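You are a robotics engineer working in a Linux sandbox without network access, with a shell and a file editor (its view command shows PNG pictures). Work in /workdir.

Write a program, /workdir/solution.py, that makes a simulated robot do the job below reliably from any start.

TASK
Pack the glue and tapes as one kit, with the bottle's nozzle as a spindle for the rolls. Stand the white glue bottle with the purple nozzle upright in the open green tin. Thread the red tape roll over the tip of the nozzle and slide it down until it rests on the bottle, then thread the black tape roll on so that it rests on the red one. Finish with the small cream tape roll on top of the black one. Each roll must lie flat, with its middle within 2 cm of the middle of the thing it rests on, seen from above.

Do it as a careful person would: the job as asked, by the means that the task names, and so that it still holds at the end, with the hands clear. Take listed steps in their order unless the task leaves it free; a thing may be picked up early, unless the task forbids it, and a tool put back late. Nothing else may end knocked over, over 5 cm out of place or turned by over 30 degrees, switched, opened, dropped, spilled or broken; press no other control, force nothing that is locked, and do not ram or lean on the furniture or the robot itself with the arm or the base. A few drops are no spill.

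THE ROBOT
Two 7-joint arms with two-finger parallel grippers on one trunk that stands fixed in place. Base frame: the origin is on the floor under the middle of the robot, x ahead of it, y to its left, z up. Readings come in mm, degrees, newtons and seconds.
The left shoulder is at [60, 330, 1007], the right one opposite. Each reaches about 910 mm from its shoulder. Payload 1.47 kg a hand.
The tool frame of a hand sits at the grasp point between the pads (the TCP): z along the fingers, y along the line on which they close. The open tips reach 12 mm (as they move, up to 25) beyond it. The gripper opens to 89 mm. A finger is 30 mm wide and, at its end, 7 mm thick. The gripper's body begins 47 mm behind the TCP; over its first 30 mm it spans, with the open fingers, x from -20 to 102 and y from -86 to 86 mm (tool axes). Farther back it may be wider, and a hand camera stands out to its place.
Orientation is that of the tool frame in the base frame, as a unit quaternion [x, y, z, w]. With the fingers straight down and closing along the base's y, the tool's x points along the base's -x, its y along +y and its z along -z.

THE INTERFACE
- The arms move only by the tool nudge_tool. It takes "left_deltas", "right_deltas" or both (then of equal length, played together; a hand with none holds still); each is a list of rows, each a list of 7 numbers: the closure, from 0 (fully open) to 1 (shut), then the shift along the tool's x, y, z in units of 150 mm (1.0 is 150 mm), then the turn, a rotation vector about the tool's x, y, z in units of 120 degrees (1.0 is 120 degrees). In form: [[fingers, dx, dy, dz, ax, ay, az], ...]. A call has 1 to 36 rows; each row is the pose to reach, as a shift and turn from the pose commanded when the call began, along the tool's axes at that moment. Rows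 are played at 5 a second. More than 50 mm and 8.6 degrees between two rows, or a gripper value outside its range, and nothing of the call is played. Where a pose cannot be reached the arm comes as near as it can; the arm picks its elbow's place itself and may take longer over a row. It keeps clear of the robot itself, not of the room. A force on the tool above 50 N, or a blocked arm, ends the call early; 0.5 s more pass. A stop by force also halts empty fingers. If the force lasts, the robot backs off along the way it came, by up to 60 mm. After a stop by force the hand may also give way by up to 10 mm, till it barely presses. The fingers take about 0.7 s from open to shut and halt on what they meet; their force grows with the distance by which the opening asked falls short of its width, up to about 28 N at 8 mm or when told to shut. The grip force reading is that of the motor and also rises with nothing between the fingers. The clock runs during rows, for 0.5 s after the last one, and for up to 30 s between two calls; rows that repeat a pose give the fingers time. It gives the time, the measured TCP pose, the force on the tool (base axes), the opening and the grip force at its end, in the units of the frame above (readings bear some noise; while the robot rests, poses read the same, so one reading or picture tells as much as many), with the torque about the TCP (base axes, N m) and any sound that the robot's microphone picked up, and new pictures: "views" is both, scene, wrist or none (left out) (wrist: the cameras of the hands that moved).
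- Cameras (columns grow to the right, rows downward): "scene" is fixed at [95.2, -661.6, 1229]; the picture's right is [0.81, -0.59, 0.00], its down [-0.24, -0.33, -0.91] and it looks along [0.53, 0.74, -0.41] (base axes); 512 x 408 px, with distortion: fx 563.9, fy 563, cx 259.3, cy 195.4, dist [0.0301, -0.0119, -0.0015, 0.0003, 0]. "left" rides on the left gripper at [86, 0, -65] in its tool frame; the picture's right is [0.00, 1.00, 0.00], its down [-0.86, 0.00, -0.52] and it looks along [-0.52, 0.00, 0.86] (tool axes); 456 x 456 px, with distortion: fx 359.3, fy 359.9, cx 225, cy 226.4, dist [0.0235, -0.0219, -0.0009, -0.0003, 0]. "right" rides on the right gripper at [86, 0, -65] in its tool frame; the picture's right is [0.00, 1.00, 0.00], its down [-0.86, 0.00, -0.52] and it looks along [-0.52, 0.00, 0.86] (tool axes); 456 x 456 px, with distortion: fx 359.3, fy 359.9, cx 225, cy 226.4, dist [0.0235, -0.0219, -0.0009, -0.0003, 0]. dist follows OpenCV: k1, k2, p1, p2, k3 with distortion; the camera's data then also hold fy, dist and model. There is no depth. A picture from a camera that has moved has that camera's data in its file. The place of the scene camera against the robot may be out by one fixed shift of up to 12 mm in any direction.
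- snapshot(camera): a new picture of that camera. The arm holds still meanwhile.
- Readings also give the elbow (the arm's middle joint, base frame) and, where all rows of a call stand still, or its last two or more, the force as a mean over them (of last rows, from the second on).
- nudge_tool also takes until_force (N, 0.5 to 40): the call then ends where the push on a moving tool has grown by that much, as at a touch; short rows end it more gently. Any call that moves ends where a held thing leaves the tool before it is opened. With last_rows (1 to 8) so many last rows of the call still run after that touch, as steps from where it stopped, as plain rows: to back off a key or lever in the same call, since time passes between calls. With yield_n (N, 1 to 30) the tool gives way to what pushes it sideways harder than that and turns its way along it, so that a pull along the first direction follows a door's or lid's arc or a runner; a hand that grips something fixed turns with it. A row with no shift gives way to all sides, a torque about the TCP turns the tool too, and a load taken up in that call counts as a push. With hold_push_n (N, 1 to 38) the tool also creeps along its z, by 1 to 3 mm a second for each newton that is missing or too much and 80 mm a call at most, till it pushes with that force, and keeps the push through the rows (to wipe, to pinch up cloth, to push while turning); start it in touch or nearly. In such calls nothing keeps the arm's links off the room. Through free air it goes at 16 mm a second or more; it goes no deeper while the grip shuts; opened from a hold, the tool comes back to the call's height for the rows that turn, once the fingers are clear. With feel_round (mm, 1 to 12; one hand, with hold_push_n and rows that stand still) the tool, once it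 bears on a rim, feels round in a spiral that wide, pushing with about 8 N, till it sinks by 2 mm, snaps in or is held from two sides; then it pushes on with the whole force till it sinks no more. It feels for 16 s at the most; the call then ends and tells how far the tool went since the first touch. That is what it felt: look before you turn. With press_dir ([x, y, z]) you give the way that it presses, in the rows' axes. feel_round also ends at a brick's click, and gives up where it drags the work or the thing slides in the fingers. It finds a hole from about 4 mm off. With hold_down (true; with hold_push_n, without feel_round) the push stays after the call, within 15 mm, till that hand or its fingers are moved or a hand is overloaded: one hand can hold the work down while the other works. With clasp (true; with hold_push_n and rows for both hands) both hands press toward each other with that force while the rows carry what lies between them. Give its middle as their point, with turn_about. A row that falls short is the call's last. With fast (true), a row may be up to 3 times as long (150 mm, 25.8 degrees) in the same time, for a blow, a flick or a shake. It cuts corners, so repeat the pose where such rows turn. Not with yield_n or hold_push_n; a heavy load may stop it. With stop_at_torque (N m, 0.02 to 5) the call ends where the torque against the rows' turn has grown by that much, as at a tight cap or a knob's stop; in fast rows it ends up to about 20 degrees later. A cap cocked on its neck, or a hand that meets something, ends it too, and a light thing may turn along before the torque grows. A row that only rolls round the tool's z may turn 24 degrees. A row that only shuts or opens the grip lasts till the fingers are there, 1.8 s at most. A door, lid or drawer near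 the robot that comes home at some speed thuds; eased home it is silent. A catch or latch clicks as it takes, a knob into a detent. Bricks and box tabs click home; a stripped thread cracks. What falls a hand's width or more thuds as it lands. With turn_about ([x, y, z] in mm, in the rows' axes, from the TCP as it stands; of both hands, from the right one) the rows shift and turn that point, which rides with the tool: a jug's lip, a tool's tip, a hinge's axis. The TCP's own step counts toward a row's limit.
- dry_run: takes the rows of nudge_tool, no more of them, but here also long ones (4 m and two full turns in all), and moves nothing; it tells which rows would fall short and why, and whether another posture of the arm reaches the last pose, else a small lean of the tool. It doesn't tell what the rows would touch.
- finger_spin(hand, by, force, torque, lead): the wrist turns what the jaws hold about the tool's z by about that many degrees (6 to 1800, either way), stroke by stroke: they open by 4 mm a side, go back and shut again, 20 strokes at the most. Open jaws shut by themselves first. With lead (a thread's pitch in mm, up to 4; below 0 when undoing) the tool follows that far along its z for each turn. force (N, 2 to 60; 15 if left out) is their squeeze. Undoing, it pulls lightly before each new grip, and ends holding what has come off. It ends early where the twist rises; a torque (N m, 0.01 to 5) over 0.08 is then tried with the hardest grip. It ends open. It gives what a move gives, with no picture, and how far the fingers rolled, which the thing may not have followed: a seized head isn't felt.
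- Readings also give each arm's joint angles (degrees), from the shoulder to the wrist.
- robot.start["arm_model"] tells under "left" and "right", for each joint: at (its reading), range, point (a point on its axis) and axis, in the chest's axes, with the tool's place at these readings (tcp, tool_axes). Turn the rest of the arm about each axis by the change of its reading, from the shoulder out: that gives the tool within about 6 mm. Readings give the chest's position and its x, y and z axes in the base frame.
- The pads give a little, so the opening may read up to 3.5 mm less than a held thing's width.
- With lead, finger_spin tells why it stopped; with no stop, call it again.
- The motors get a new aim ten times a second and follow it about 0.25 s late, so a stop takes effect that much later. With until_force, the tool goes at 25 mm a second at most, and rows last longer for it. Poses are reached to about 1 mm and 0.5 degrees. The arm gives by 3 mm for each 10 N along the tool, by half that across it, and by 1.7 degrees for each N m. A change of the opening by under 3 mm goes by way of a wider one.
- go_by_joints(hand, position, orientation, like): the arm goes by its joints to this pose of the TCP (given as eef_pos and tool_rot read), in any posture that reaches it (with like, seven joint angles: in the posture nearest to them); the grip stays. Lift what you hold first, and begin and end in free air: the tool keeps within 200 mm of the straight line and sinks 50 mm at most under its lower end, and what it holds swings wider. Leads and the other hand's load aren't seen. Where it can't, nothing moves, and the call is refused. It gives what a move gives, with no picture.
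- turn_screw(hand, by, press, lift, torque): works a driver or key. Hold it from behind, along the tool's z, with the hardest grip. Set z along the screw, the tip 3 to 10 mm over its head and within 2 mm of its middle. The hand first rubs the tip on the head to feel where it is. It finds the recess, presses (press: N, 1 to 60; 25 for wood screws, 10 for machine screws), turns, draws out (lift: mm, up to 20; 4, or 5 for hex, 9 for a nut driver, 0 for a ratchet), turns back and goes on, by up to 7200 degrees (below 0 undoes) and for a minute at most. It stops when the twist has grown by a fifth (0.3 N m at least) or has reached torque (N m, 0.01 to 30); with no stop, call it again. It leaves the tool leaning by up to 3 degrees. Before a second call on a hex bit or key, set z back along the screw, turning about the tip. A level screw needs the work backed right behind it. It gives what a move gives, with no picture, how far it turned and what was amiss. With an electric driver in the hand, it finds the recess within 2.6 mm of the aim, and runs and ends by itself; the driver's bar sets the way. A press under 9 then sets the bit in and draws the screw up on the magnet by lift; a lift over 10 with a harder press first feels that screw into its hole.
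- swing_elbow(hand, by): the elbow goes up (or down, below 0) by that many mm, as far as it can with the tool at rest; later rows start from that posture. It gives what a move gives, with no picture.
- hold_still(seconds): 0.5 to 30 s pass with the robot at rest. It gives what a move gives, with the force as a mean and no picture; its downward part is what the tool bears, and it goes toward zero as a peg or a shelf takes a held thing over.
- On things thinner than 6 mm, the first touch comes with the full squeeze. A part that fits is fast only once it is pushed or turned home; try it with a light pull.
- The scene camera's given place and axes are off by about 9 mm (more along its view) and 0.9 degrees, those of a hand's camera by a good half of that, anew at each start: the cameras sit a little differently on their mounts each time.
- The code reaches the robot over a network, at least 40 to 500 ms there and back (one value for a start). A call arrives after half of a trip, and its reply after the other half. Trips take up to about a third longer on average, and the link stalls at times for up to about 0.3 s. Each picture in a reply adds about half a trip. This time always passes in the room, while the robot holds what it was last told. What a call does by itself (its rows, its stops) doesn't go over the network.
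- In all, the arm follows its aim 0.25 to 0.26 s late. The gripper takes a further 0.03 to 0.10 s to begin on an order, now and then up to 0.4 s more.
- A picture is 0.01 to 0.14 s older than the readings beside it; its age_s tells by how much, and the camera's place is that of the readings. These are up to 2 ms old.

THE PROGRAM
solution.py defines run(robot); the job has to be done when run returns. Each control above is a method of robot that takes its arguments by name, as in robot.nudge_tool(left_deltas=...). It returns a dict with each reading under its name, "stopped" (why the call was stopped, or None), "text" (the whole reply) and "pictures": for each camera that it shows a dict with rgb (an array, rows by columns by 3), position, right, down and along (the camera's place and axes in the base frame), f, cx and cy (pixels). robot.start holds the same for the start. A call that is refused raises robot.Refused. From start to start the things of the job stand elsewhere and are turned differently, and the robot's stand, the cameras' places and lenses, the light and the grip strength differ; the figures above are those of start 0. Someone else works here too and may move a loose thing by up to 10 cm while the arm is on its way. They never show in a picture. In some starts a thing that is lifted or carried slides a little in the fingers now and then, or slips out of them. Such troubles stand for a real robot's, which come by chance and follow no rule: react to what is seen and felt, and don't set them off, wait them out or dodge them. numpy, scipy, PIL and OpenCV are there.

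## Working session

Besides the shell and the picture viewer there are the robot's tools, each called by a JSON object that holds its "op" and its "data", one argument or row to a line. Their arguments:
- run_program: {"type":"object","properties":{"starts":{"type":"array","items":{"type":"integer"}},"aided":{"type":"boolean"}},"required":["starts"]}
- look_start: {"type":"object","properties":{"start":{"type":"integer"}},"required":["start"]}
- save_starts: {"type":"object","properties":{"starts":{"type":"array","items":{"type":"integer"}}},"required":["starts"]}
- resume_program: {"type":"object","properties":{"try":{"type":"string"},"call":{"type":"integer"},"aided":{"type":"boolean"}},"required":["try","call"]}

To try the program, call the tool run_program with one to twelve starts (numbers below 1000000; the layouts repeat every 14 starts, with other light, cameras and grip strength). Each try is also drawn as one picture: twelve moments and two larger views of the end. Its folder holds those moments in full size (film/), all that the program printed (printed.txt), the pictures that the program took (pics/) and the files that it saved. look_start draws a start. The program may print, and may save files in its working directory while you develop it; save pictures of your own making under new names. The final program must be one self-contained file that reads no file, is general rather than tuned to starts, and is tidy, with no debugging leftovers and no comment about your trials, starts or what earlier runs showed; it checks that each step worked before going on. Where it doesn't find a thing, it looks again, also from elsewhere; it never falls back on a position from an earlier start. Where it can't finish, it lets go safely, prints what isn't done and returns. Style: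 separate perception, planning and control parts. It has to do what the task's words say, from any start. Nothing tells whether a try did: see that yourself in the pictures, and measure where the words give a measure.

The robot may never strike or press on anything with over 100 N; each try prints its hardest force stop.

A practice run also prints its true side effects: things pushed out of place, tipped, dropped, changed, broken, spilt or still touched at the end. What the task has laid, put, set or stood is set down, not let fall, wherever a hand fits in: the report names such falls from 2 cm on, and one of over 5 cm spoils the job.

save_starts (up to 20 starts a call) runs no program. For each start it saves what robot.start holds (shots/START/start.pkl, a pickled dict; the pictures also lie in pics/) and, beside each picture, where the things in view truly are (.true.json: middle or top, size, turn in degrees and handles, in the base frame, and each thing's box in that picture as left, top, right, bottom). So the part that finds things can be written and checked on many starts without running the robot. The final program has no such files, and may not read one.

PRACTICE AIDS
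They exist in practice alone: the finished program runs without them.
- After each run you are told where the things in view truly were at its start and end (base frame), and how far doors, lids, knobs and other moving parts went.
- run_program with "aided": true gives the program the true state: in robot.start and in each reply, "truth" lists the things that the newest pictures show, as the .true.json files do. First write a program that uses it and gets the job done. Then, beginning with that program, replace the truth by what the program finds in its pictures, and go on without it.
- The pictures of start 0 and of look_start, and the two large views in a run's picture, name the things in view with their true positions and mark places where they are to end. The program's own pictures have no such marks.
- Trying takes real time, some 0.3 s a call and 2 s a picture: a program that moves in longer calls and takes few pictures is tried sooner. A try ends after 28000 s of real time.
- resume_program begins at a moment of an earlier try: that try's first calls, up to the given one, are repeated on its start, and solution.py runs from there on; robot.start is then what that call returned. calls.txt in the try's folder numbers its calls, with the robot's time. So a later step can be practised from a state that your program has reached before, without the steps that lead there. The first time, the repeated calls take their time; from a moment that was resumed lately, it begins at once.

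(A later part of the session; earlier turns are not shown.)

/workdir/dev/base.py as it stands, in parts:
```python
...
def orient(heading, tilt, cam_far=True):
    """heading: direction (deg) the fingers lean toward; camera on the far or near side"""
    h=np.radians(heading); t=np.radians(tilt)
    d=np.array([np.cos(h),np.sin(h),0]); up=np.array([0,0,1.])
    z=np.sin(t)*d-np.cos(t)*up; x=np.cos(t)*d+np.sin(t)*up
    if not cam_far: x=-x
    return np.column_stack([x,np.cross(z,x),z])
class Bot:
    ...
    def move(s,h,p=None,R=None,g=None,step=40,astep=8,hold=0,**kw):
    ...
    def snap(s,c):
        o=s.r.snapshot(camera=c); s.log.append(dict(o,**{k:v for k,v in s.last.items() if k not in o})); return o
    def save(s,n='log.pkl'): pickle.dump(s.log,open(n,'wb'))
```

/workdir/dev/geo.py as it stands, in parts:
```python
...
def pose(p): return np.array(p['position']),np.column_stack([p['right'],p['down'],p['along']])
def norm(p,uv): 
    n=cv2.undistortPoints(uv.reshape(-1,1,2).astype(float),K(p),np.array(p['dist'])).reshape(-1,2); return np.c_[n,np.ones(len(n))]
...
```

View /workdir/viz/a.png

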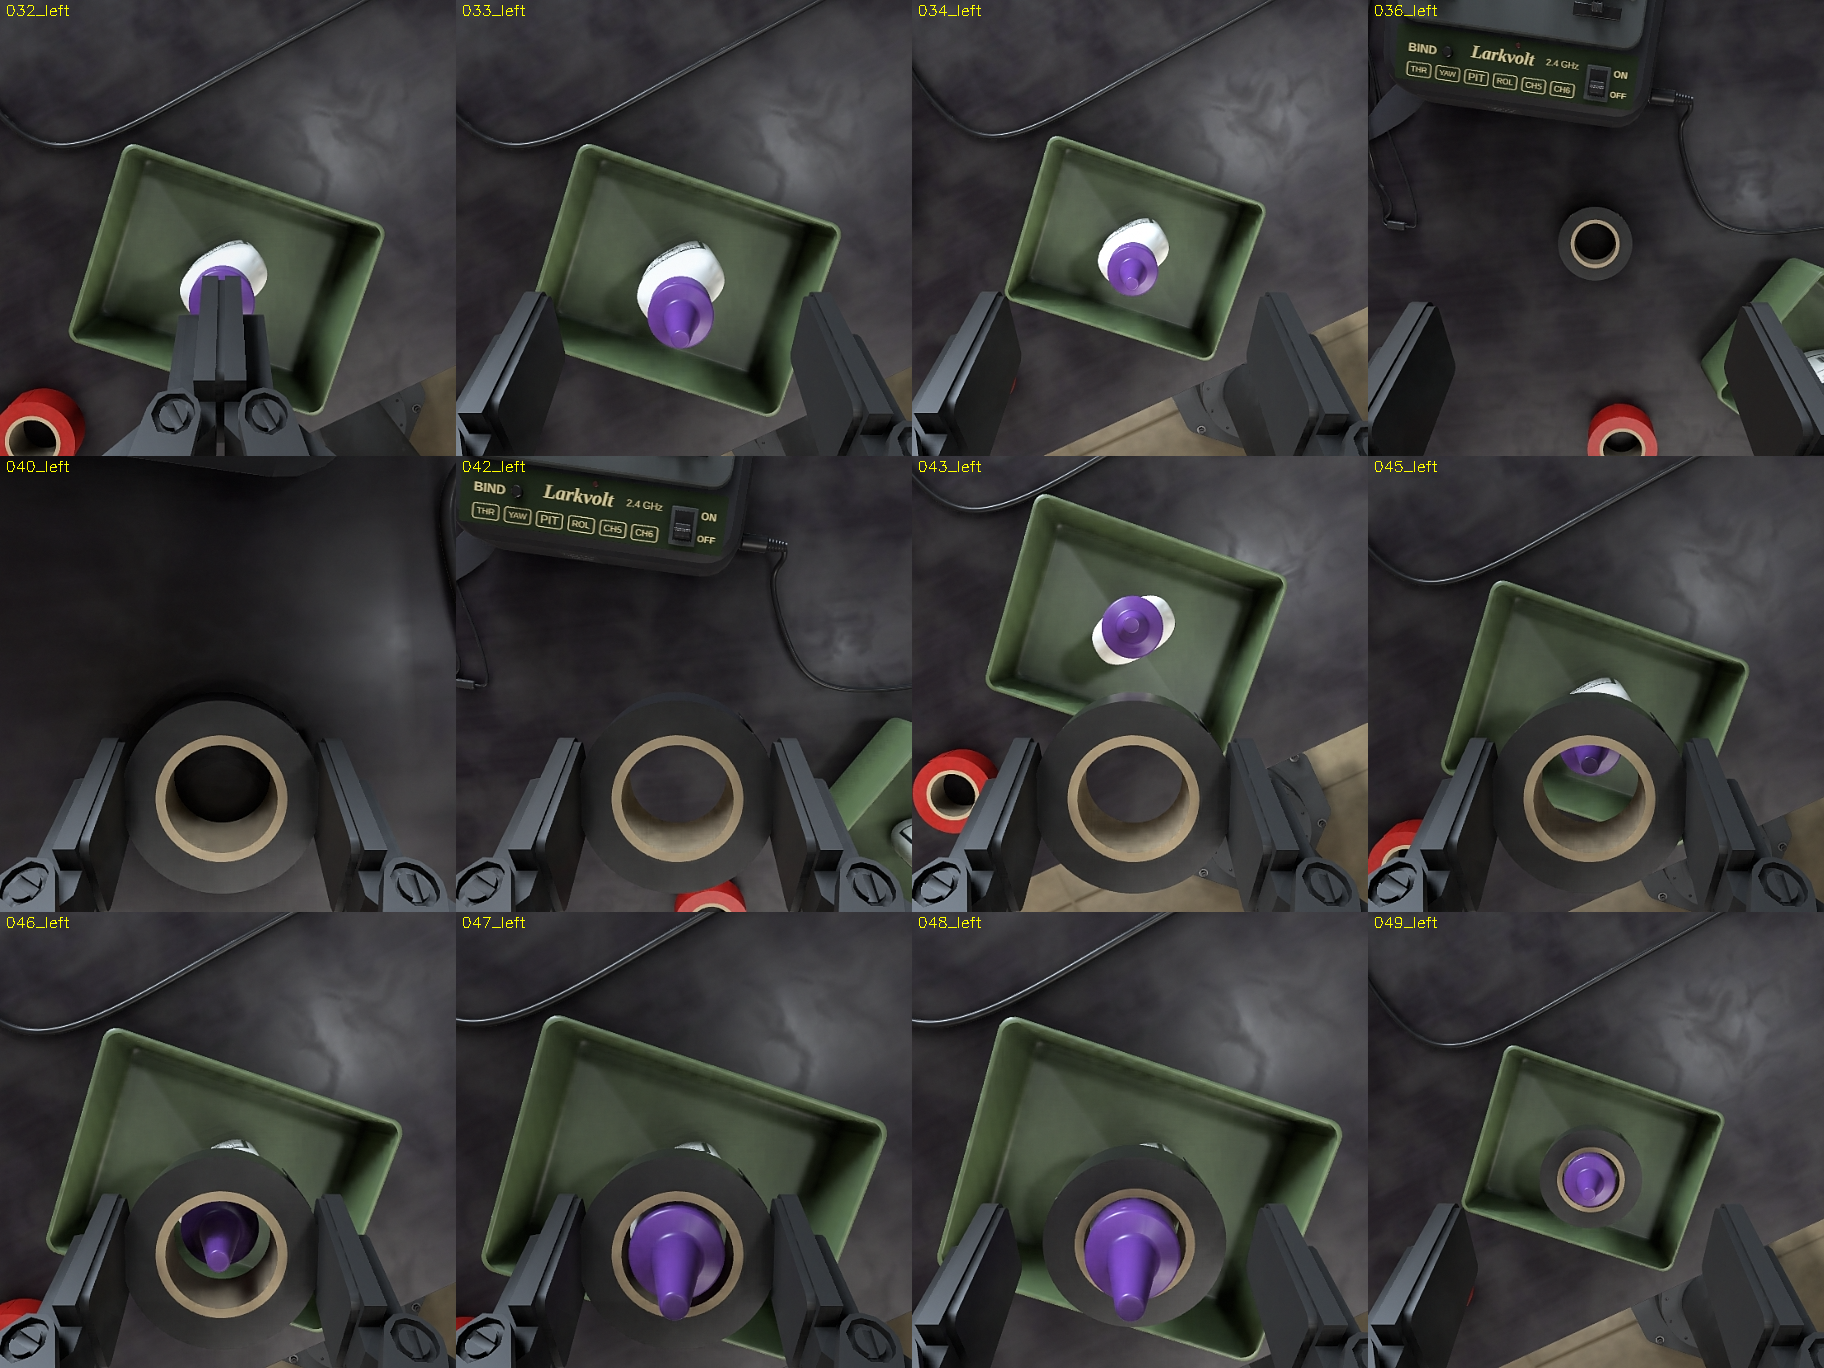

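```bash
cd /workdir; mkdir -p src; cat > src/a_head.py <<'E'
"""Stand the glue bottle in the tin and stack the three tape rolls on its nozzle.

The file has four parts: perception (pictures to poses), planning (poses to grasps),
control (grasps to arm motion) and the job, which does the steps in order and checks each.
Lengths are in mm and angles in degrees; positions are in the robot's base frame.
"""
from dataclasses import dataclass

import cv2
import numpy as np
from scipy.ndimage import gaussian_filter1d, map_coordinates
from scipy.optimize import least_squares
from scipy.spatial.transform import Rotation

UP = np.array([0.0, 0.0, 1.0])
HANDS = ("left", "right")
BENCH_HEIGHT = 750.0                    # nominal; measured anew with the hand cameras
WORK_AREA = ((330.0, 1000.0), (-680.0, 680.0))


@dataclass(frozen=True)
class RollType:
    radius: float
    height: float
    hole: float                         # radius of the hole
    ring: float                         # outer radius of the pale ring on its face


ROLLS = {"red": RollType(30.5, 19.0, 17.0, 20.0),
         "black": RollType(30.5, 19.0, 17.0, 20.0),
         "cream": RollType(21.2, 21.0, 13.0, 21.2)}

TIN_HALF = np.array([85.0, 65.0])
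TIN_HEIGHT, TIN_FLOOR, TIN_CORNER = 50.0, 4.0, 8.0

BOTTLE_HEIGHT, BOTTLE_RADIUS = 140.0, 27.0
CAP_RADIUS, CAP_TOP = 14.5, 112.0
CAP_PROFILE = ((96.0, 14.5), (112.0, 14.5), (114.5, 7.5), (140.0, 3.0))   # height, radius
SEAT_HEIGHT = 82.0                      # where a big roll's hole meets the bottle's shoulder


def unit(v):
    return v / np.linalg.norm(v, axis=-1, keepdims=True)


def flat(heading):
    """The level unit vector at this heading."""
    return np.array([np.cos(np.radians(heading)), np.sin(np.radians(heading)), 0.0])


def heading_of(v):
    return float(np.degrees(np.arctan2(v[1], v[0])))


def wrap(angle):
    return (angle + 180.0) % 360.0 - 180.0


def lean_of(axis):
    """The angle between an axis and the vertical."""
    return float(np.degrees(np.arccos(np.clip(axis[2], -1.0, 1.0))))


def frame_round(axis):
    """Three orthonormal columns of which the last is the given axis."""
    first = unit(np.cross([0.0, 1.0, 0.0] if abs(axis[1]) < 0.9 else UP, axis))
    return np.column_stack([first, np.cross(axis, first), axis])


def gap(a, b):
    """The distance between two points, seen from above."""
    return float(np.hypot(a[0] - b[0], a[1] - b[1]))


def rectangle_distance(x, y, half, corner):
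    """Signed distance to a centred rectangle with round corners."""
    dx, dy = np.abs(x) - half[0] + corner, np.abs(y) - half[1] + corner
    return (np.hypot(np.maximum(dx, 0), np.maximum(dy, 0))
            + np.minimum(np.maximum(dx, dy), 0) - corner)

E
cat > src/b_perception.py <<'E'

# ======================================================================================
# Perception
# ======================================================================================

CAMERA_PLACE = np.array([86.0, 0.0, -65.0])        # in the tool frame, nominal


@dataclass
class Sighting:
    """A round feature: the middle of a roll's upper face, or of the cap's top."""
    point: np.ndarray
    axis: np.ndarray
    support: float                      # the share of its outline that fits the model


@dataclass
class Tin:
    centre: np.ndarray                  # x, y
    yaw: float

    def distance(self, points):
        """Signed level distance of points to the tin's outer wall."""
        along, across = flat(self.yaw)[:2], flat(self.yaw + 90)[:2]
        offset = np.asarray(points)[..., :2] - self.centre
        return rectangle_distance(offset @ along, offset @ across, TIN_HALF, TIN_CORNER)


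class View:
    """One picture with its camera's lens and pose; mount corrects the reported pose."""

    def __init__(self, picture, mount=np.zeros(6)):
        self.rgb = np.asarray(picture["rgb"], np.float32)
        self.focal = float(picture["f"])
        self.lens = np.array([[self.focal, 0, picture["cx"]],
                              [0, picture.get("fy", self.focal), picture["cy"]], [0, 0, 1]])
        self.dist = np.array(picture.get("dist", np.zeros(5)), float)
        axes = np.column_stack([picture["right"], picture["down"], picture["along"]])
        self.reported = (np.array(picture["position"], float),
                         Rotation.from_matrix(axes).as_matrix())
        self.remount(mount)

    def remount(self, mount):
        self.origin, self.axes = mounted(*self.reported, mount)

    def project(self, points):
        """Pixel coordinates of points; those far outside the picture get -1."""
        local = (np.asarray(points, float) - self.origin) @ self.axes
        depth = np.maximum(local[..., 2], 1e-3)
        x, y = local[..., 0] / depth, local[..., 1] / depth
        k1, k2, p1, p2, k3 = self.dist
        r2 = x * x + y * y
        gain = 1 + r2 * (k1 + r2 * (k2 + r2 * k3))
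        u = self.lens[0, 0] * (x * gain + 2 * p1 * x * y + p2 * (r2 + 2 * x * x))
        v = self.lens[1, 1] * (y * gain + 2 * p2 * x * y + p1 * (r2 + 2 * y * y))
        return np.where((r2 < 1.5)[..., None], np.stack([u, v], -1) + self.lens[:2, 2], -1.0)

    def rays(self, pixels):
        pixels = np.asarray(pixels, float).reshape(-1, 1, 2)
        ideal = cv2.undistortPoints(pixels, self.lens, self.dist).reshape(-1, 2)
        return unit(np.column_stack([ideal, np.ones(len(ideal))]) @ self.axes.T)

    def inside(self, pixels, margin=1.0):
        size = np.array(self.rgb.shape[1::-1]) - 1
        return np.all((pixels >= margin) & (pixels <= size - margin), axis=-1)

    def sample(self, image, points):
        """A one-channel image's values at points in space; NaN outside the picture."""
        pixels = self.project(points)
        values = map_coordinates(image, [pixels[..., 1], pixels[..., 0]], order=1)
        return np.where(self.inside(pixels), values, np.nan)

    def at_height(self, point, height):
        """Where the line of sight through a point crosses a level plane."""
        ray = point - self.origin
        return self.origin + ray * (height - self.origin[2]) / ray[..., 2:]

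    def range_to(self, point):
        return float(np.linalg.norm(point - self.origin))

    def from_above(self, image, height, step):
        """An image resampled on a level grid over the work area: grid, values, validity."""
        xs, ys = (np.arange(low, high, step) for low, high in WORK_AREA)
        grid = np.stack(np.meshgrid(xs, ys, [height], indexing="ij"), -1)[:, :, 0]
        pixels = self.project(grid).astype(np.float32)
        values = cv2.remap(image, pixels, None, cv2.INTER_LINEAR, borderMode=cv2.BORDER_REPLICATE)
        return grid, values, self.inside(pixels)


def mounted(origin, axes, mount):
    """A camera pose with a shift and a turn (radians) along its own axes applied."""
    return origin + axes @ mount[:3], axes @ Rotation.from_rotvec(mount[3:]).as_matrix()


def blobs(mask, least):
    """The connected parts of a mask with at least so many pixels, largest first."""
    count, labels, stats, _ = cv2.connectedComponentsWithStats(mask.astype(np.uint8))
    order = sorted(range(1, count), key=lambda i: -stats[i, cv2.CC_STAT_AREA])
    return [labels == i for i in order[:6] if stats[i, cv2.CC_STAT_AREA] >= least]


def outline(mask):
    contours, _ = cv2.findContours(mask.astype(np.uint8), cv2.RETR_EXTERNAL, cv2.CHAIN_APPROX_NONE)
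    return max(contours, key=len)[:, 0].astype(float)


def steepest_fall(profiles):
    """For each row, the fractional index and the size of its steepest fall."""
    usable = ~np.isnan(profiles).any(axis=1)
    fall = -gaussian_filter1d(np.nan_to_num(profiles), 1.5, axis=1, order=1, mode="nearest")
    rows, peak = np.arange(len(fall)), fall[:, 1:-1].argmax(axis=1) + 1
    before, best, after = (fall[rows, peak + k] for k in (-1, 0, 1))
    usable &= (best > before) & (best >= after)
    shift = 0.5 * (after - before) / np.maximum(2 * best - before - after, 1e-6)
    return peak + np.clip(shift, -1, 1), np.where(usable, best, 0.0)


def swung(axis, swing):
    """An axis swung aside by two small angles (radians)."""
    return unit(frame_round(axis) @ np.array([swing[0], swing[1], 1.0]))


# --- tape rolls -----------------------------------------------------------------------

def spokes(axis, count=72):
    angles = np.linspace(0, 2 * np.pi, count, endpoint=False)
    return np.column_stack([np.cos(angles), np.sin(angles)]) @ frame_round(axis)[:, :2].T


def ring_channel(view, name):
    """The colour channel in which a roll's pale ring stands out most."""
    return view.rgb[..., 2 if name == "cream" else 1]


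def fit_roll(view, name, point, axis=UP, give=0.5, reach=4.0):
    """Fit a roll's pale ring near a guess; its axis may swing by about give degrees."""
    kind, image, guess_axis = ROLLS[name], ring_channel(view, name), axis
    for span in (reach, 2.5, 1.5):
        pixel = view.range_to(point) / view.focal
        offsets = np.linspace(-1, 1, 33) * max(span, 2.5 * pixel)
        lines = spokes(axis)
        index, strength = steepest_fall(
            view.sample(image, point + lines[:, None] * (kind.ring + offsets)[:, None]))
        found = strength > max(0.15 * np.percentile(strength, 75), 0.15)
        if found.sum() < 24:
            return None
        radii = kind.ring + np.interp(index, np.arange(len(offsets)), offsets)
        rays = unit(point + (lines * radii[:, None])[found] - view.origin)

        def misfit(x):
            normal = swung(guess_axis, x[3:])
            hits = view.origin + rays * ((x[:3] - view.origin) @ normal / (rays @ normal))[:, None]
            edge = (np.linalg.norm(hits - x[:3], axis=1) - kind.ring) / pixel
            return np.r_[edge, 0.3 * x[3:] / np.radians(give)]

        swing = (frame_round(guess_axis).T @ axis)
        fit = least_squares(misfit, np.r_[point, swing[:2] / swing[2]], loss="cauchy", f_scale=0.5,
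                            x_scale=[1, 1, 1, 0.02, 0.02], max_nfev=40)
        point, axis = fit.x[:3], swung(guess_axis, fit.x[3:])
    support = float(np.sum(np.abs(fit.fun[:-2]) < 0.8)) / len(lines)
    sighting = Sighting(point, axis, support)
    return sighting if support > 0.5 and roll_colour(view, sighting, kind) == name else None


def roll_colour(view, sighting, kind):
    """Which roll a fitted ring belongs to, by the bands inside and outside it."""
    lines = spokes(sighting.axis)

    def band(radius, channel=1):
        return view.sample(view.rgb[..., channel], sighting.point + lines * radius) + 6.0

    def ratio(a, b, share=50):
        values = (a / b)[~np.isnan(a / b)]
        return np.percentile(values, share) if len(values) else np.nan

    ring = band(kind.ring - 1.5)
    if not ratio(band(9.0), ring, 30) < 0.75:
        return None
    if ratio(band(14.8), ring, 25) > 0.78:
        return "cream" if ratio(band(17.5, 2), band(17.5, 0)) > 0.72 else None
    if not ratio(band(kind.ring - 1.5, 2), band(kind.ring - 1.5, 0)) < 0.98:
        return None
    redness = ratio(band(25.0, 0), band(25.0))
    if redness > 1.3:
        return "red"
    return "black" if ratio(band(25.0), ring) < 0.8 else None


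def find_roll(view, name, floor):
    """Find a roll that lies flat at about this height."""
    kind, step = ROLLS[name], 1.5
    height = floor + kind.height
    image = np.log(cv2.GaussianBlur(ring_channel(view, name), (0, 0), 0.7) + 10.0)
    grid, plan, valid = view.from_above(image, height, step)
    radius = np.hypot(*np.mgrid[-19:20, -19:20]) * step
    bands = ((kind.hole, kind.ring), (kind.ring + 2.5, kind.ring + 7), (kind.hole - 7, kind.hole - 2))
    ring, outer, inner = (cv2.filter2D(plan, -1, (m / m.sum()).astype(np.float32))
                          for m in ((radius >= low) & (radius <= high) for low, high in bands))
    score = np.where(valid, np.minimum(ring - outer, ring - inner), 0).astype(np.float32)
    peaks = np.argwhere((score > 0.12) & (score == cv2.dilate(score, np.ones((15, 15)))))
    for i, j in sorted(peaks, key=lambda p: -score[p[0], p[1]])[:5]:
        sighting = fit_roll(view, name, grid[i, j])
        if sighting and abs(sighting.point[2] - height) < 8 + 0.06 * view.range_to(sighting.point):
            return sighting
    return None


# --- glue bottle ----------------------------------------------------------------------

def purpleness(view):
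    red, green, blue = np.moveaxis(cv2.GaussianBlur(view.rgb, (0, 0), 0.6), -1, 0)
    return np.minimum(blue - green, 2.5 * (red - green)), (blue - green) / (blue + green + 20)


def cap_outlines(view):
    """Lines of sight along the outline of each purple patch."""
    strength, share = purpleness(view)
    for patch in blobs((share > 0.2) & (strength > 22), 60):
        near = cv2.dilate(patch.astype(np.uint8), np.ones((7, 7))) > 0
        level = 0.5 * np.median(strength[patch])
        fine = cv2.resize(strength * near, None, fx=3, fy=3, interpolation=cv2.INTER_LINEAR)
        pixels = (outline(fine > level) + 0.5) / 3 - 0.5
        pixels = pixels[::max(1, len(pixels) // 120)]
        keep = view.inside(pixels, 2)
        if keep.mean() > 0.9:
            yield view.rays(pixels[keep]), view.rays(np.argwhere(patch).mean(axis=0)[::-1])[0]


def cap_distance(origin, rays, point, axis):
    """How far lines of sight pass outside the cap and nozzle (below 0: through them)."""
    heights = np.r_[np.linspace(CAP_PROFILE[0][0], CAP_TOP, 17), np.linspace(CAP_TOP + 1, BOTTLE_HEIGHT, 29)]
    radii = np.interp(heights, *zip(*CAP_PROFILE))
    frame = frame_round(axis)
    start, rays = (origin - point) @ frame, rays @ frame
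    run = (heights - CAP_TOP - start[2]) / rays[:, 2:]
    return (np.hypot(start[0] + run * rays[:, :1], start[1] + run * rays[:, 1:2]) - radii).min(axis=1)


def find_cap(view, floor):
    """Find the cap of the bottle where that stands upright at about this height."""
    height, best = floor + CAP_TOP, None
    for rays, middle in cap_outlines(view):
        if middle[2] > -0.2:
            continue
        guess = view.at_height(view.origin + middle, height - 3)
        pixel = view.range_to(guess) / view.focal
        fit = least_squares(lambda x: cap_distance(view.origin, rays, x, UP) / pixel, guess,
                            loss="soft_l1", max_nfev=30)
        fit = least_squares(lambda x: cap_distance(view.origin, rays, x, UP) / pixel, fit.x,
                            loss="cauchy", f_scale=0.6, max_nfev=30)
        support = float(np.mean(np.abs(fit.fun) < 1.2))
        near = abs(fit.x[2] - height) < 8 + 0.1 * view.range_to(guess)
        if near and support > (best.support if best else 0.55):
            best = Sighting(fit.x, UP, support)
    return best


# --- tin ------------------------------------------------------------------------------

def find_tin(view, bench):
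    """Fit the tin's silhouette to the largest green patch."""
    red, green, blue = np.moveaxis(cv2.GaussianBlur(view.rgb, (0, 0), 0.8), -1, 0)
    mask = (green - np.maximum(red, 0.5 * (red + blue) + 2)) > 0.07 * green + 1
    mask = cv2.morphologyEx(mask.astype(np.uint8), cv2.MORPH_OPEN, np.ones((3, 3)))
    mask = cv2.morphologyEx(mask, cv2.MORPH_CLOSE, np.ones((5, 5)))
    levels = bench + np.linspace(2, TIN_HEIGHT, 9)
    for patch in blobs(mask, 1500)[:2]:
        pixels = outline(patch)[::3]
        pixels = pixels[view.inside(pixels, 3)]
        if len(pixels) < 40:
            continue
        rays = view.rays(pixels)
        if rays[:, 2].max() > -0.1:
            continue
        hits = np.stack([view.at_height(view.origin + rays, z) for z in levels])
        middle = cv2.minAreaRect(hits[-2, :, :2].astype(np.float32))[0]

        def misfit(x):
            return Tin(x[:2], x[2]).distance(hits).min(axis=0)

        def lopsided(x):                # something in front may hide a part, but never adds one
            distance = misfit(x)
            return np.where(distance > 0, distance, -np.sqrt(1 - 2 * np.minimum(distance, 0)) + 1)

        rough = min((least_squares(lopsided, [*middle, yaw], max_nfev=25) for yaw in range(0, 180, 30)),
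                    key=lambda fit: fit.cost)
        fit = least_squares(misfit, rough.x, loss="cauchy", f_scale=1.5, max_nfev=25)
        tin, on_edge = Tin(fit.x[:2], float(fit.x[2])), np.abs(fit.fun) < 3
        local = (hits[-1, on_edge, :2] - tin.centre) @ np.column_stack([flat(tin.yaw)[:2], flat(tin.yaw + 90)[:2]])
        sides = np.bincount((np.arctan2(*(local / TIN_HALF).T) // (np.pi / 6)).astype(int) % 12, minlength=12)
        if on_edge.mean() > 0.5 and np.mean(fit.fun > 6) < 0.1 and np.sum(sides > 1) >= 8:
            return tin
    return None

E
cat > dev/t_start.py <<'E'
import sys,pickle,json,time,numpy as np
exec(open('src/a_head.py').read()+open('src/b_perception.py').read())
for i in [int(a) for a in sys.argv[1:]]:
    s=pickle.load(open(f'shots/{i}/start.pkl','rb'))
    for c in ['left','right','scene']:
        T=json.load(open(f'shots/{i}/pics/000_{c}.true.json'))['things']; T=[t for t in T if 'centre' in t]
        tp=[t for t in T if t['name']=='insulating tape']; g=lambda n:[t for t in T if t['name']==n]
        tr={'red':tp[:1],'black':tp[1:],'cream':g('paper tape roll'),'cap':g('glue bottle'),'tin':g('battery tin')}
        v=View(s['pictures'][c]); out=f'{i:2d} {c:5s}'; t0=time.time()
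        for n in tr:
            r=find_cap(v,750) if n=='cap' else find_tin(v,750) if n=='tin' else find_roll(v,n,750)
            t=tr[n][0] if tr[n] else None
            if r is None: out+=f" | {n} {'MISS' if t and 'box' in t else '-':12s}"; continue
            if t is None: out+=f' | {n} ?'; continue
            if n=='tin': out+=f" | tin {gap(r.centre,t['centre']):4.1f} {(r.yaw-t['yaw']+90)%180-90:4.1f}"
            else:
                z=862 if n=='cap' else 750+ROLLS[n].height
                out+=f" | {n} {gap(v.at_height(r.point,z),t['centre']):4.1f} {r.point[2]-z:3.0f} {r.support:.1f}"
        print(out,f'{time.time()-t0:.1f}s')
E
python3 dev/t_start.py 0 1 2 3 4 5 6 7 8 9 10 11 12 13
```

```text
 0 left  | red  2.5   2 1.0 | black  4.1   2 1.0 | cream -            | cap MISS         | tin MISS         1.3s
 0 right | red -            | black -            | cream 11.6  16 1.0 | cap  8.8  -3 0.9 | tin  5.2  1.0 1.5s
 0 scene | red 42.5   3 1.0 | black 45.3  -0 1.0 | cream 20.7   2 1.0 | cap 24.0 -28 1.0 | tin MISS         1.0s
 1 left  | red MISS         | black  5.2  12 0.8 | cream 558.1  20 0.6 | cap -            | tin MISS         1.2s
 1 right | red -            | black  9.2   8 1.0 | cream  8.4   7 1.0 | cap  7.2 -12 0.9 | tin MISS         1.2s
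 1 scene | red 12.6   7 1.0 | black 12.2  11 1.0 | cream 11.2  -4 0.9 | cap 12.7 -42 1.0 | tin 19.4 -0.3 0.9s
 2 left  | red MISS         | black  5.0   9 1.0 | cream MISS         | cap -            | tin  3.8  0.3 1.2s
 2 right | red -            | black 457.4 -26 0.6 | cream  3.7  15 1.0 | cap 13.9 -12 0.8 | tin MISS         1.1s
 2 scene | red MISS         | black 38.4  42 1.0 | cream 36.9  34 1.0 | cap 35.8 -27 1.0 | tin MISS         1.1s
 3 left  | red MISS         | black MISS         | cream -            | cap -            | tin  8.1  0.1 1.6s
 3 right | red -            | black -            | cream -            | cap -            | tin -            1.3s
 3 scene | red  6.7  12 1.0 | black  6.6  11 1.0 | cream  6.9   5 1.0 | cap 13.8  28 1.0 | tin  8.5 -1.3 0.8s
 4 left  | red  1.9   2 0.9 | black MISS         | cream MISS         | cap -            | tin MISS         1.3s
 4 right | red -            | black -            | cream MISS         | cap MISS         | tin -            1.2s
 4 scene | red 19.8  34 1.0 | black 12.8  31 1.0 | cream 52.0  54 0.9 | cap 76.1  -3 1.0 | tin MISS         0.8s
 5 left  | red  6.9  12 1.0 | black  3.4   8 1.0 | cream -            | cap MISS         | tin MISS         1.0s
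 5 right | red -            | black -            | cream  4.4   7 1.0 | cap  6.1 -14 0.9 | tin  7.7 -0.5 1.2s
 5 scene | red 35.2  25 1.0 | black MISS         | cream  8.9  24 1.0 | cap 24.2  -3 1.0 | tin 23.9 -3.8 1.3s
 6 left  | red  6.1   8 1.0 | black MISS         | cream MISS         | cap -            | tin -            1.9s
 6 right | red -            | black -            | cream -            | cap MISS         | tin -            1.0s
 6 scene | red  8.4  22 1.0 | black  5.3  19 1.0 | cream 13.1  30 0.9 | cap 18.6 -19 0.9 | tin -            1.2s
 7 left  | red  8.6  18 1.0 | black MISS         | cream -            | cap MISS         | tin MISS         1.6s
 7 right | red -            | black -            | cream -            | cap -            | tin -            1.4s
 7 scene | red MISS         | black MISS         | cream 17.1  20 1.0 | cap 11.2 -30 0.9 | tin 15.0 -0.0 1.3s
 8 left  | red  5.7  12 1.0 | black MISS         | cream 740.2  39 0.5 | cap -            | tin MISS         1.3s
 8 right | red -            | black -            | cream  1.8  10 1.0 | cap  5.8  -1 0.9 | tin MISS         1.4s
 8 scene | red  8.6  19 1.0 | black  7.5  16 1.0 | cream 16.1  22 1.0 | cap 22.7 -11 1.0 | tin 10.1 -0.2 1.1s
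 9 left  | red  7.7   4 1.0 | black MISS         | cream -            | cap MISS         | tin MISS         1.6s
 9 right | red -            | black MISS         | cream  6.9  12 1.0 | cap  5.1 -23 0.9 | tin MISS         1.6s
 9 scene | red 18.6  14 1.0 | black 19.0  13 1.0 | cream 18.0  20 1.0 | cap 18.4 -25 0.9 | tin 16.3 -0.5 1.0s
10 left  | red MISS         | black MISS         | cream 697.1  40 0.6 | cap -            | tin -            1.4s
10 right | red -            | black -            | cream -            | cap -            | tin -            1.2s
10 scene | red 43.6  25 1.0 | black 36.3  25 1.0 | cream 74.3  29 0.8 | cap MISS         | tin -            0.8s
11 left  | red  6.0  18 1.0 | black  7.4  19 1.0 | cream -            | cap -            | tin MISS         1.1s
11 right | red -            | black 526.6  -8 0.5 | cream  3.5   7 1.0 | cap  5.2  -8 0.9 | tin MISS         1.1s
11 scene | red 15.3   6 1.0 | black 14.3   9 1.0 | cream 21.9   6 1.0 | cap 18.1 -25 1.0 | tin MISS         1.1s
12 left  | red MISS         | black  2.7   9 1.0 | cream  5.0  18 0.8 | cap -            | tin MISS         1.3s
12 right | red -            | black -            | cream 421.0  26 0.6 | cap MISS         | tin -            1.1s
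12 scene | red 24.5  25 1.0 | black 30.1  25 1.0 | cream 45.4  23 0.8 | cap 65.4  -4 1.0 | tin MISS         0.9s
13 left  | red  8.9  10 1.0 | black  5.5   8 1.0 | cream -            | cap -            | tin -            1.0s
13 right | red -            | black -            | cream -            | cap MISS         | tin -            1.5s
13 scene | red  6.4  12 1.0 | black  9.3  20 1.0 | cream 11.8  22 1.0 | cap 22.7  -7 1.0 | tin ? 1.2s
```

```bash
cd /workdir; cat > dev/e3.py <<'E'
def run(robot):
    b=Bot(robot)
    def gj(h,p,R,like):
        o=robot.go_by_joints(hand=h,position=p,orientation=list(Rot.from_matrix(R).as_quat()),like=like); b.last.update(o); print(o['time_s'],o[h+'_joint angles'],o[h+'_eef_pos'])
    gj('left',[560,200,1000],orient(0,0),[0,-10,0,120,0,30,0])
    gj('right',[560,-330,1100],orient(0,25),[0,-10,0,120,0,30,0])
    b.move('right',[560,-200,1100],orient(80,45))
    b.move('right',[560,-100,1060],orient(80,100))
    b.move('left',g=0.12,hold=3); b.snap('right')
    b.move('left',[560,200,1000],orient(-90,0)); b.snap('right')
    b.move('left',g=0.32,hold=3); b.snap('right')
    b.move('right',[560,-300,1100],orient(60,45))
    b.move('left',[560,250,1050],orient(0,20))
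    b.move('left',[600,300,1000],orient(55,90),views='wrist')
    b.move('left',[600,300,1100],orient(40,50),views='wrist')
    b.save()
E
cat dev/base.py dev/e3.py > solution.py
```

```text
(no output)
```

{"op": "run_program", "data": {
  "starts": [1],
  "aided": true
}}

```text
start 1: the program ran to its end; ended at 32 s after 14 calls; force stops 0; side effects: none; picture: runs/005_start1/film.png
truly, at the start (base frame, mm): glue bottle middle [490.0, -40.0, 820.0], turned 35.0 degrees; battery tin top [620.0, 20.0, 754.0], turned -90.0 degrees; insulating tape middle [711.0, 336.0, 759.0], turned 84.0 degrees; insulating tape middle [547.0, 154.0, 759.0], turned 94.0 degrees; paper tape roll middle [514.0, 39.0, 760.0], turned -171.0 degrees; battery tin middle [620.0, 20.0, 775.0], turned -90.0 degrees; anticlockwise propeller middle [739.0, 685.0, 980.0], turned -90.0 degrees; earphone splitter middle [766.0, 424.0, 753.0], turned 165.0 degrees
truly, at the end (base frame, mm): glue bottle middle [490.0, -40.0, 820.0], turned 35.0 degrees; battery tin top [620.0, 20.0, 754.0], turned -90.0 degrees; insulating tape middle [711.0, 336.0, 759.0], turned 84.0 degrees; insulating tape middle [547.0, 154.0, 759.0], turned 94.0 degrees; paper tape roll middle [514.0, 39.0, 760.0], turned -171.0 degrees; transmitter power switch middle [846.0, 239.0, 810.0], slid to 0.0 (shut 0.0, open 8.0); clockwise propeller middle [941.0, 434.0, 980.0], turned -90.0 degrees; front right motor middle [941.0, 434.0, 948.0], turned to -0.0 degrees (shut 0.0, open 360.0); earphone splitter middle [766.0, 424.0, 753.0], turned 165.0 degrees; bind button middle [882.0, 337.0, 807.0], slid to -0.0 (shut 0.0, open 2.0); bench brush middle [800.0, -360.0, 764.0], turned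 -80.0 degrees; roll trim slider middle [895.0, 233.0, 813.0], slid to -0.0 (shut -8.0, open 8.0); round data plug middle [842.0, 182.0, 771.0], turned -14.0 degrees; anticlockwise propeller middle [739.0, 685.0, 980.0], turned -90.0 degrees; yaw trim slider middle [921.0, 339.0, 813.0], slid to -0.0 (shut -8.0, open 8.0); front left motor middle [739.0, 685.0, 948.0], turned to 0.0 degrees (shut 0.0, open 360.0)
truly, parts that move: transmitter power switch slides from 0 (shut) to 8 (open) mm: 0 at the start, 0 to 0 on the way, 0 at the end; roll trim slider slides from -8 (shut) to 8 (open) mm: -0 at the start, -0 to -0 on the way, -0 at the end; bind button slides from 0 (shut) to 2 (open) mm: -0 at the start, -0 to -0 on the way, -0 at the end; pitch stick turns from 0 (shut) to 24 (open) degrees: 0 at the start, 0 to 0 on the way, 0 at the end; roll gimbal turns from 0 (shut) to 24 (open) degrees: -0 at the start, -0 to -0 on the way, -0 at the end; pitch trim slider slides from -8 (shut) to 8 (open) mm: -0 at the start, -0 to -0 on the way, -0 at the end; front right motor turns from 0 (shut) to 360 (open) degrees: -0 at the start, -0 to -0 on the way, -0 at the end; yaw trim slider slides from -8 (shut) to 8 (open) mm: -0 at the start, -0 to -0 on the way, -0 at the end
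3.6 [15.3, 7.9, -0.7, 102.0, 0.0, 70.0, 14.6] [560.2, 199.4, 999.7]
7.3 [0.3, -14.9, -0.3, 119.7, 0.0, 50.1, -0.1] [559.9, -330.1, 1100.1]
right t 10.5 pos [ 560.3 -199.7 1100.1] err [0.3 0.3 0.1] [-0.19  0.11  0.29] F [0.2, 0.0, 0.5] w 88.5 0.1 J [18.0, -1.4, -20.9, 107.4, 46.6, 73.5, -96.4] None []
right t 12.6 pos [ 560.5 -100.7 1059.7] err [ 0.5 -0.7 -0.3] [ 0.21 -0.22  0.07] F [0.2, 0.7, 0.1] w 88.5 0.1 J [14.9, 14.8, -17.7, 124.3, 105.1, 95.7, -138.0] None []
left t 14.4 pos [560.1 199.9 999.9] err None None F [0.1, -0.1, 0.0] w 77.9 0.1 J [15.2, 7.8, -0.6, 102.1, 0.0, 70.0, 14.7] None []
left t 18.1 pos [559.8 200.4 999.9] err [-0.2  0.4 -0.1] [0.08 0.24 0.  ] F [0.3, 0.2, 0.1] w 77.9 0.0 J [10.0, 7.7, 4.8, 102.3, -0.5, 69.9, -75.1] None []
left t 20.2 pos [559.9 200.3 999.8] err None None F [-0.7, -0.8, 0.2] w 60.7 0.1 J [10.0, 7.7, 4.8, 102.2, -0.5, 69.9, -75.4] None []
right t 22.9 pos [ 559.7 -300.5 1100.6] err [-0.3 -0.5  0.6] [-0.2   0.24  0.01] F [-0.2, -0.4, -0.1] w 88.5 0.1 J [8.5, -9.7, -20.1, 116.9, 44.8, 63.4, -89.4] None []
left t 26.1 pos [ 560.5  249.7 1050.6] err [ 0.5 -0.3  0.6] [ 0.13 -0.08 -0.09] F [-0.3, 0.3, 0.1] w 60.7 0.1 J [5.5, -9.3, 4.7, 119.7, -3.7, 50.0, 12.2] None []
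left t 29.2 pos [599.7 299.3 999.4] err [-0.3 -0.7 -0.6] [-0.09 -0.22  0.11] F [-0.2, 0.7, -0.1] w 60.7 0.1 J [-1.0, 19.5, 33.6, 123.9, -99.8, 95.5, 139.4] None []
left t 31.4 pos [ 599.3  300.8 1100.4] err [-0.7  0.8  0.4] [ 0.2   0.05 -0.05] F [-0.1, 0.8, 0.6] w 60.7 0.0 J [-11.8, -9.5, 25.3, 119.9, -50.3, 47.8, 82.8] None []
```

```bash
cd /workdir; cat > dev/t_hand.py <<'E'
import sys,pickle,numpy as np
exec(open('src/a_head.py').read()+open('src/b_perception.py').read())
L=pickle.load(open('runs/005_start1/log.pkl','rb'))
tiles=[]
for k,ax in((0,0),(1,1),(2,1)):
    o=L[k]; v=View(o['pictures']['right']); p=np.array(o['left_eef_pos']); R=Rotation.from_quat(o['left_tool_rot']).as_matrix()
    a=np.arange(-120,120,0.5); z=np.arange(-230,40,0.5); A,Z=np.meshgrid(a,z)
    W=p+A[...,None]*R[:,ax]+Z[...,None]*R[:,2]
    im=cv2.remap(v.rgb[...,::-1].copy(),v.project(W).astype(np.float32),None,cv2.INTER_CUBIC); im=(255*(np.clip(im,0,255)/255)**0.6).astype(np.uint8)
    for i in range(-120,120,20):
        for j in range(-220,40,20): cv2.circle(im,((i+120)*2,(j+230)*2),1,(0,0,255) if i*j==0 else (0,255,0),-1)
    tiles.append(im)
r2=np.hstack([cv2.resize(L[k]['pictures']['left']['rgb'][...,::-1],(480,480)) for k in (3,4,4)])
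r2[:,960:]=0
cv2.imwrite('viz/a.png',np.vstack([np.hstack(tiles),r2]))
E
python3 dev/t_hand.py
```

```text
(no output)
```

View /workdir/viz/a.png

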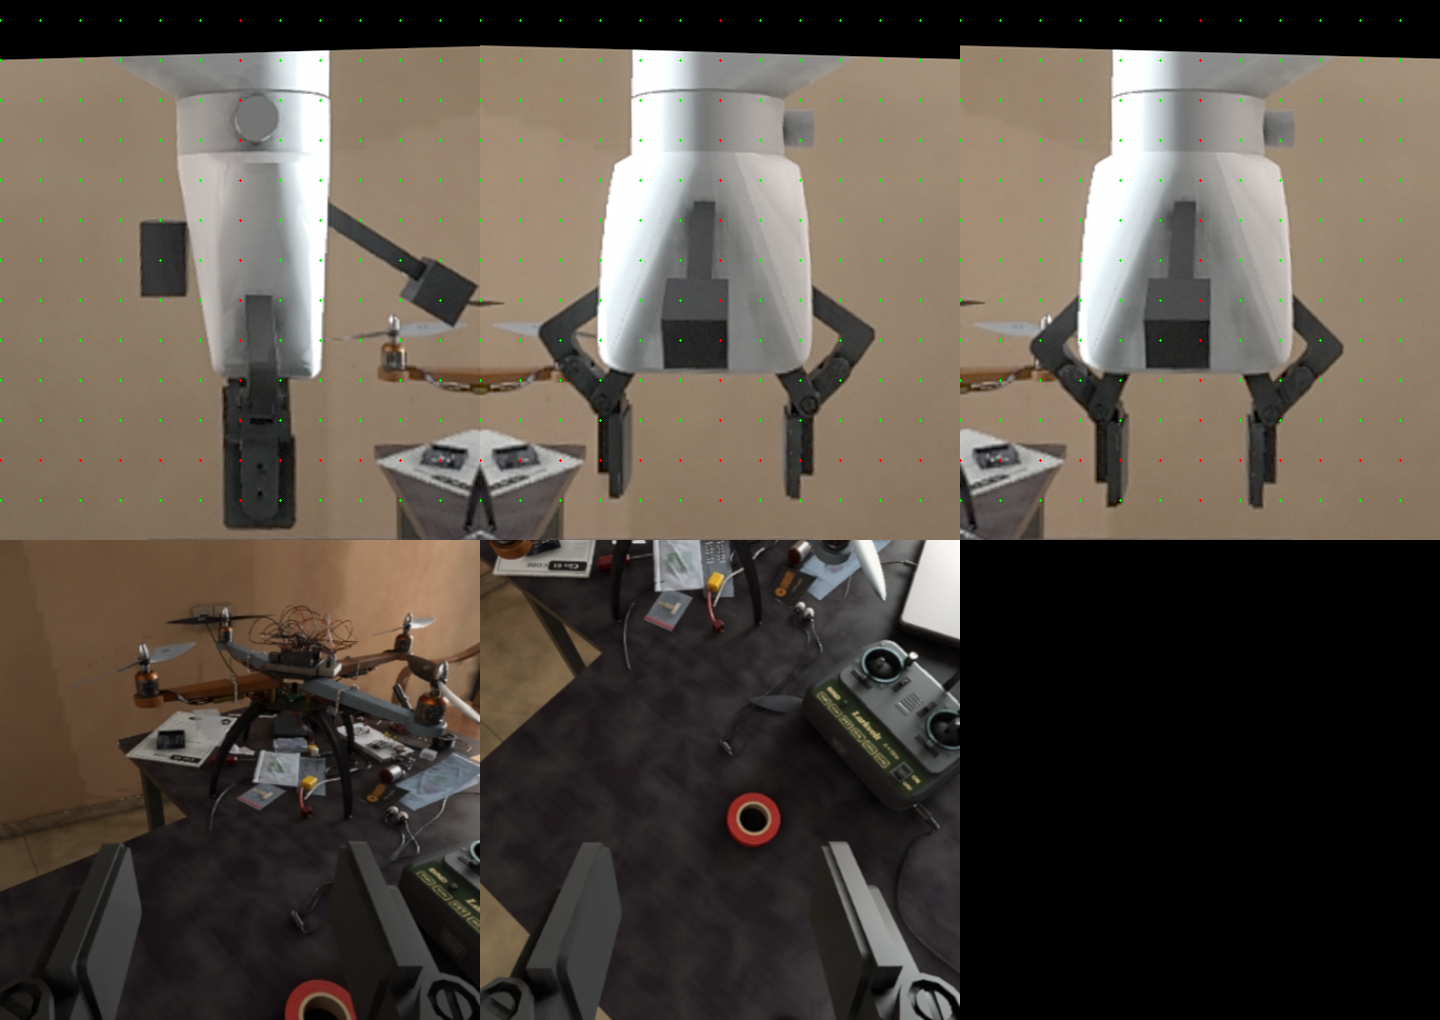

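```bash
cd /workdir; cat > dev/e4.py <<'E'
def run(robot):
    h='left'
    P=np.array([600,150,950.]); R=orient(-20,25)
    o=robot.go_by_joints(hand=h,position=list(P),orientation=list(Rot.from_matrix(R).as_quat()),like=[0,-10,0,120,0,30,0])
    def rep(tag,o,P,R):
        q=np.array(o[h+'_eef_pos']); Q=Rot.from_quat(o[h+'_tool_rot']).as_matrix()
        s=f"{tag:14s} t{o['time_s']:5.1f} tcp {np.round(q-P,1)} {np.round(np.degrees(Rot.from_matrix(Q@R.T).as_rotvec()),2)}"
        if o.get('pictures'):
            p=o['pictures'][h]; C=np.column_stack([p['right'],p['down'],p['along']]); a=np.arctan2(86,142)
            M=np.array([[0,-np.cos(a),-np.sin(a)],[1,0,0],[0,-np.sin(a),np.cos(a)]])
            T=Rot.from_matrix(C@M.T).as_matrix(); q=p['position']-T@[86,0,-65]
            s+=f" cam {np.round(q-P,1)} {np.round(np.degrees(Rot.from_matrix(T@R.T).as_rotvec()),2)}"
        print(s,o['stopped'])
    def mv(p,Rn,n,hold,**k):
        nonlocal P,R
        d=R.T@(p-P); rv=Rot.from_matrix(R.T@Rn).as_rotvec()
        rows=[[0.0,*(d*k/n/150),*(np.degrees(rv)*k/n/120)] for k in range(1,n+1)]; rows+=[rows[-1]]*hold
        o=robot.nudge_tool(left_deltas=np.array(rows).tolist(),views='wrist',**k); P,R=p,Rn; rep(f'n{n} h{hold}',o,P,R)
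    mv(P,R,1,0); mv(P,R,1,0); mv(P,R,1,0)
    for hold in(0,3):
        for d,n in(([0,0,60],2),([50,-20,0],3),([0,0,-60],6),([-50,20,0],2),([1,0,0],1),([0,1,0],1),([-1,-1,0],1),([0,0,-40],16),([0,0,40],3)):
            mv(P+d,R,n,hold)
        mv(P+[100,100,0],orient(20,25),6,hold); mv(P,R,1,0)
        mv(P-[100,100,0],orient(-20,25),6,hold); mv(P,R,1,0)
    mv(P-[0,0,40],R,16,0,until_force=2)
E
cat dev/base.py dev/e4.py > solution.py
```

```text
(no output)
```

{"op": "run_program", "data": {
  "starts": [0]
}}

```text
start 0: the program ran to its end; ended at 57 s after 31 calls; force stops 0; side effects: none; picture: runs/006_start0/film.png
truly, at the start (base frame, mm): glue bottle middle [535.0, -128.0, 820.0], turned -100.0 degrees; battery tin top [597.0, 68.0, 754.0], turned 46.0 degrees; insulating tape middle [617.0, 265.0, 759.0], turned 96.0 degrees; insulating tape middle [733.0, 253.0, 759.0], turned 41.0 degrees; paper tape roll middle [610.0, -310.0, 760.0], turned 150.0 degrees; battery tin middle [597.0, 68.0, 775.0], turned 46.0 degrees
truly, at the end (base frame, mm): glue bottle middle [535.0, -128.0, 820.0], turned -100.0 degrees; battery tin top [597.0, 68.0, 754.0], turned 46.0 degrees; insulating tape middle [617.0, 265.0, 759.0], turned 96.0 degrees; insulating tape middle [733.0, 253.0, 759.0], turned 41.0 degrees; paper tape roll middle [610.0, -310.0, 760.0], turned 150.0 degrees; battery tin middle [597.0, 68.0, 775.0], turned 46.0 degrees; round data plug middle [842.0, 182.0, 771.0], turned -14.0 degrees; usb plug middle [823.0, -12.0, 754.0], turned 17.0 degrees; data cable middle [776.0, -62.0, 753.0]; pitch stick middle [928.0, 225.0, 822.0], turned to 0.0 degrees (shut 0.0, open 24.0); radio transmitter middle [928.0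, 277.0, 779.0], turned -14.0 degrees; right channel knob middle [957.0, 223.0, 816.0], turned to 0.0 degrees (shut 0.0, open 270.0); broken propeller middle [863.0, 410.0, 753.0], turned 121.0 degrees; throttle stick middle [945.0, 333.0, 820.0], turned to -24.0 degrees (shut -24.0, open 24.0); antenna middle [988.0, 253.0, 839.0], turned to 0.0 degrees (shut 0.0, open 90.0); left channel knob middle [978.0, 308.0, 816.0], turned to 0.0 degrees (shut 0.0, open 270.0)
truly, parts that move: transmitter power switch slides from 0 (shut) to 8 (open) mm: 0 at the start, 0 to 0 on the way, 0 at the end; roll trim slider slides from -8 (shut) to 8 (open) mm: -0 at the start, -0 to -0 on the way, -0 at the end; pitch stick turns from 0 (shut) to 24 (open) degrees: 0 at the start, 0 to 0 on the way, 0 at the end; roll gimbal turns from 0 (shut) to 24 (open) degrees: -0 at the start, -0 to -0 on the way, -0 at the end; pitch trim slider slides from -8 (shut) to 8 (open) mm: -0 at the start, -0 to -0 on the way, -0 at the end; right channel knob turns from 0 (shut) to 270 (open) degrees: 0 at the start, 0 to 0 on the way, 0 at the end; throttle stick turns from -24 (shut) to 24 (open) degrees: -24 at the start, -24 to -24 on the way, -24 at the end; antenna turns from 0 (shut) to 90 (open) degrees: 0 at the start, 0 to 0 on the way, 0 at the end
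m [-1.   0.1  0.6] [-0.   -0.06 -0.15] None
n1 h0          t 13.2 tcp [-1.  -1.4  0.3] [-0.01  0.15 -0.06] cam [-0.2 -0.6  0.5] [ 0.05  0.03 -0.16] None
n1 h0          t 14.2 tcp [-1.3 -0.8  0.2] [-0.01  0.15 -0.06] cam [-0.7 -0.1  0.3] [ 0.02  0.05 -0.13] None
n1 h0          t 15.2 tcp [-0.9 -0.5  0. ] [ 0.01  0.12 -0.19] cam [-0.5 -0.   0.3] [ 0.05  0.05 -0.18] None
n16 h0         t 19.2 tcp [ 0.1 -1.   0. ] [-0.01  0.15 -0.06] cam [ 0.7 -0.5 -0.2] [ 0.06  0.09 -0.17] None
n3 h0          t 20.5 tcp [ 0.  -0.7  1.8] [-0.01  0.15 -0.06] cam [ 0.6 -0.2  2.2] [ 0.02  0.   -0.15] None
n6 h0          t 22.5 tcp [-1.2 -0.4  0.9] [0.03 0.01 0.07] cam [-0.5  0.9  1. ] [ 0.2  -0.05 -0.02] None
n1 h0          t 23.6 tcp [-1.2 -0.3  0.8] [ 0.19 -0.08 -0.02] cam [-0.6  0.8  1. ] [ 0.27 -0.08 -0.08] None
n6 h0          t 25.5 tcp [-0.7  0.  -0.3] [ 0.24 -0.04 -0.24] cam [-0.2  0.8 -0.3] [ 0.23 -0.16 -0.18] None
n1 h0          t 26.5 tcp [-0.2  0.1  0. ] [ 0.08 -0.01 -0.05] cam [0.6 0.6 0. ] [ 0.13 -0.07 -0.07] None
n2 h3          t 28.3 tcp [-0.3 -0.3  2.3] [ 0.08 -0.01 -0.05] cam [0.5 0.4 2.3] [ 0.14 -0.1  -0.05] None
n3 h3          t 30.2 tcp [0.3 0.4 0.4] [ 0.08 -0.01 -0.05] cam [0.9 0.9 0.4] [ 0.14 -0.08 -0.05] None
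n6 h3          t 32.8 tcp [ 0.  -0.1  0.1] [ 0.08 -0.01 -0.05] cam [0.8 0.5 0.2] [ 0.17 -0.06 -0.06] None
n2 h3          t 34.6 tcp [0.5 0.1 0.3] [ 0.08 -0.01 -0.05] cam [1.  0.6 0.5] [ 0.15 -0.09 -0.03] None
n1 h3          t 36.1 tcp [ 0.5 -0.6  0.4] [ 0.08 -0.01 -0.05] cam [1.1 0.2 0.2] [ 0.15 -0.08 -0.05] None
n1 h3          t 37.7 tcp [0.4 0.  0.2] [ 0.08 -0.01 -0.05] cam [0.9 0.6 0.2] [ 0.15 -0.09 -0.04] None
n1 h3          t 39.3 tcp [0.8 0.2 0.2] [ 0.08 -0.01 -0.05] cam [1.4 0.8 0.4] [ 0.14 -0.1  -0.04] None
n16 h3         t 43.9 tcp [-0.2 -0.2 -0.4] [ 0.08 -0.01 -0.05] cam [ 0.2  0.4 -0.3] [ 0.13 -0.07 -0.05] None
n3 h3          t 45.9 tcp [ 0.8 -0.9  0.6] [ 0.08 -0.01 -0.05] cam [ 1.2 -0.3  0.8] [ 0.14 -0.1  -0.05] None
n6 h3          t 48.4 tcp [0.2 0.9 0.7] [-0.06  0.02 -0.08] cam [0.9 2.1 1.3] [ 0.06 -0.08 -0.13] None
n1 h0          t 49.4 tcp [0.3 0.9 0.7] [-0.06  0.02 -0.08] cam [0.9 2.  1.2] [ 0.06 -0.08 -0.14] None
n6 h3          t 52.0 tcp [-1.5 -0.9 -0.5] [ 0.1  -0.24  0.21] cam [-0.6 -0.2 -0.4] [ 0.1  -0.26  0.11] None
n1 h0          t 53.0 tcp [-1.4 -0.9 -0.5] [ 0.1  -0.24  0.21] cam [-0.6 -0.2 -0.4] [ 0.1  -0.26  0.12] None
n16 h0         t 57.0 tcp [ 0.3 -0.7 -0.3] [ 0.12 -0.1   0.22] cam [ 0.8 -0.2 -0. ] [ 0.12 -0.23  0.12] None
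```

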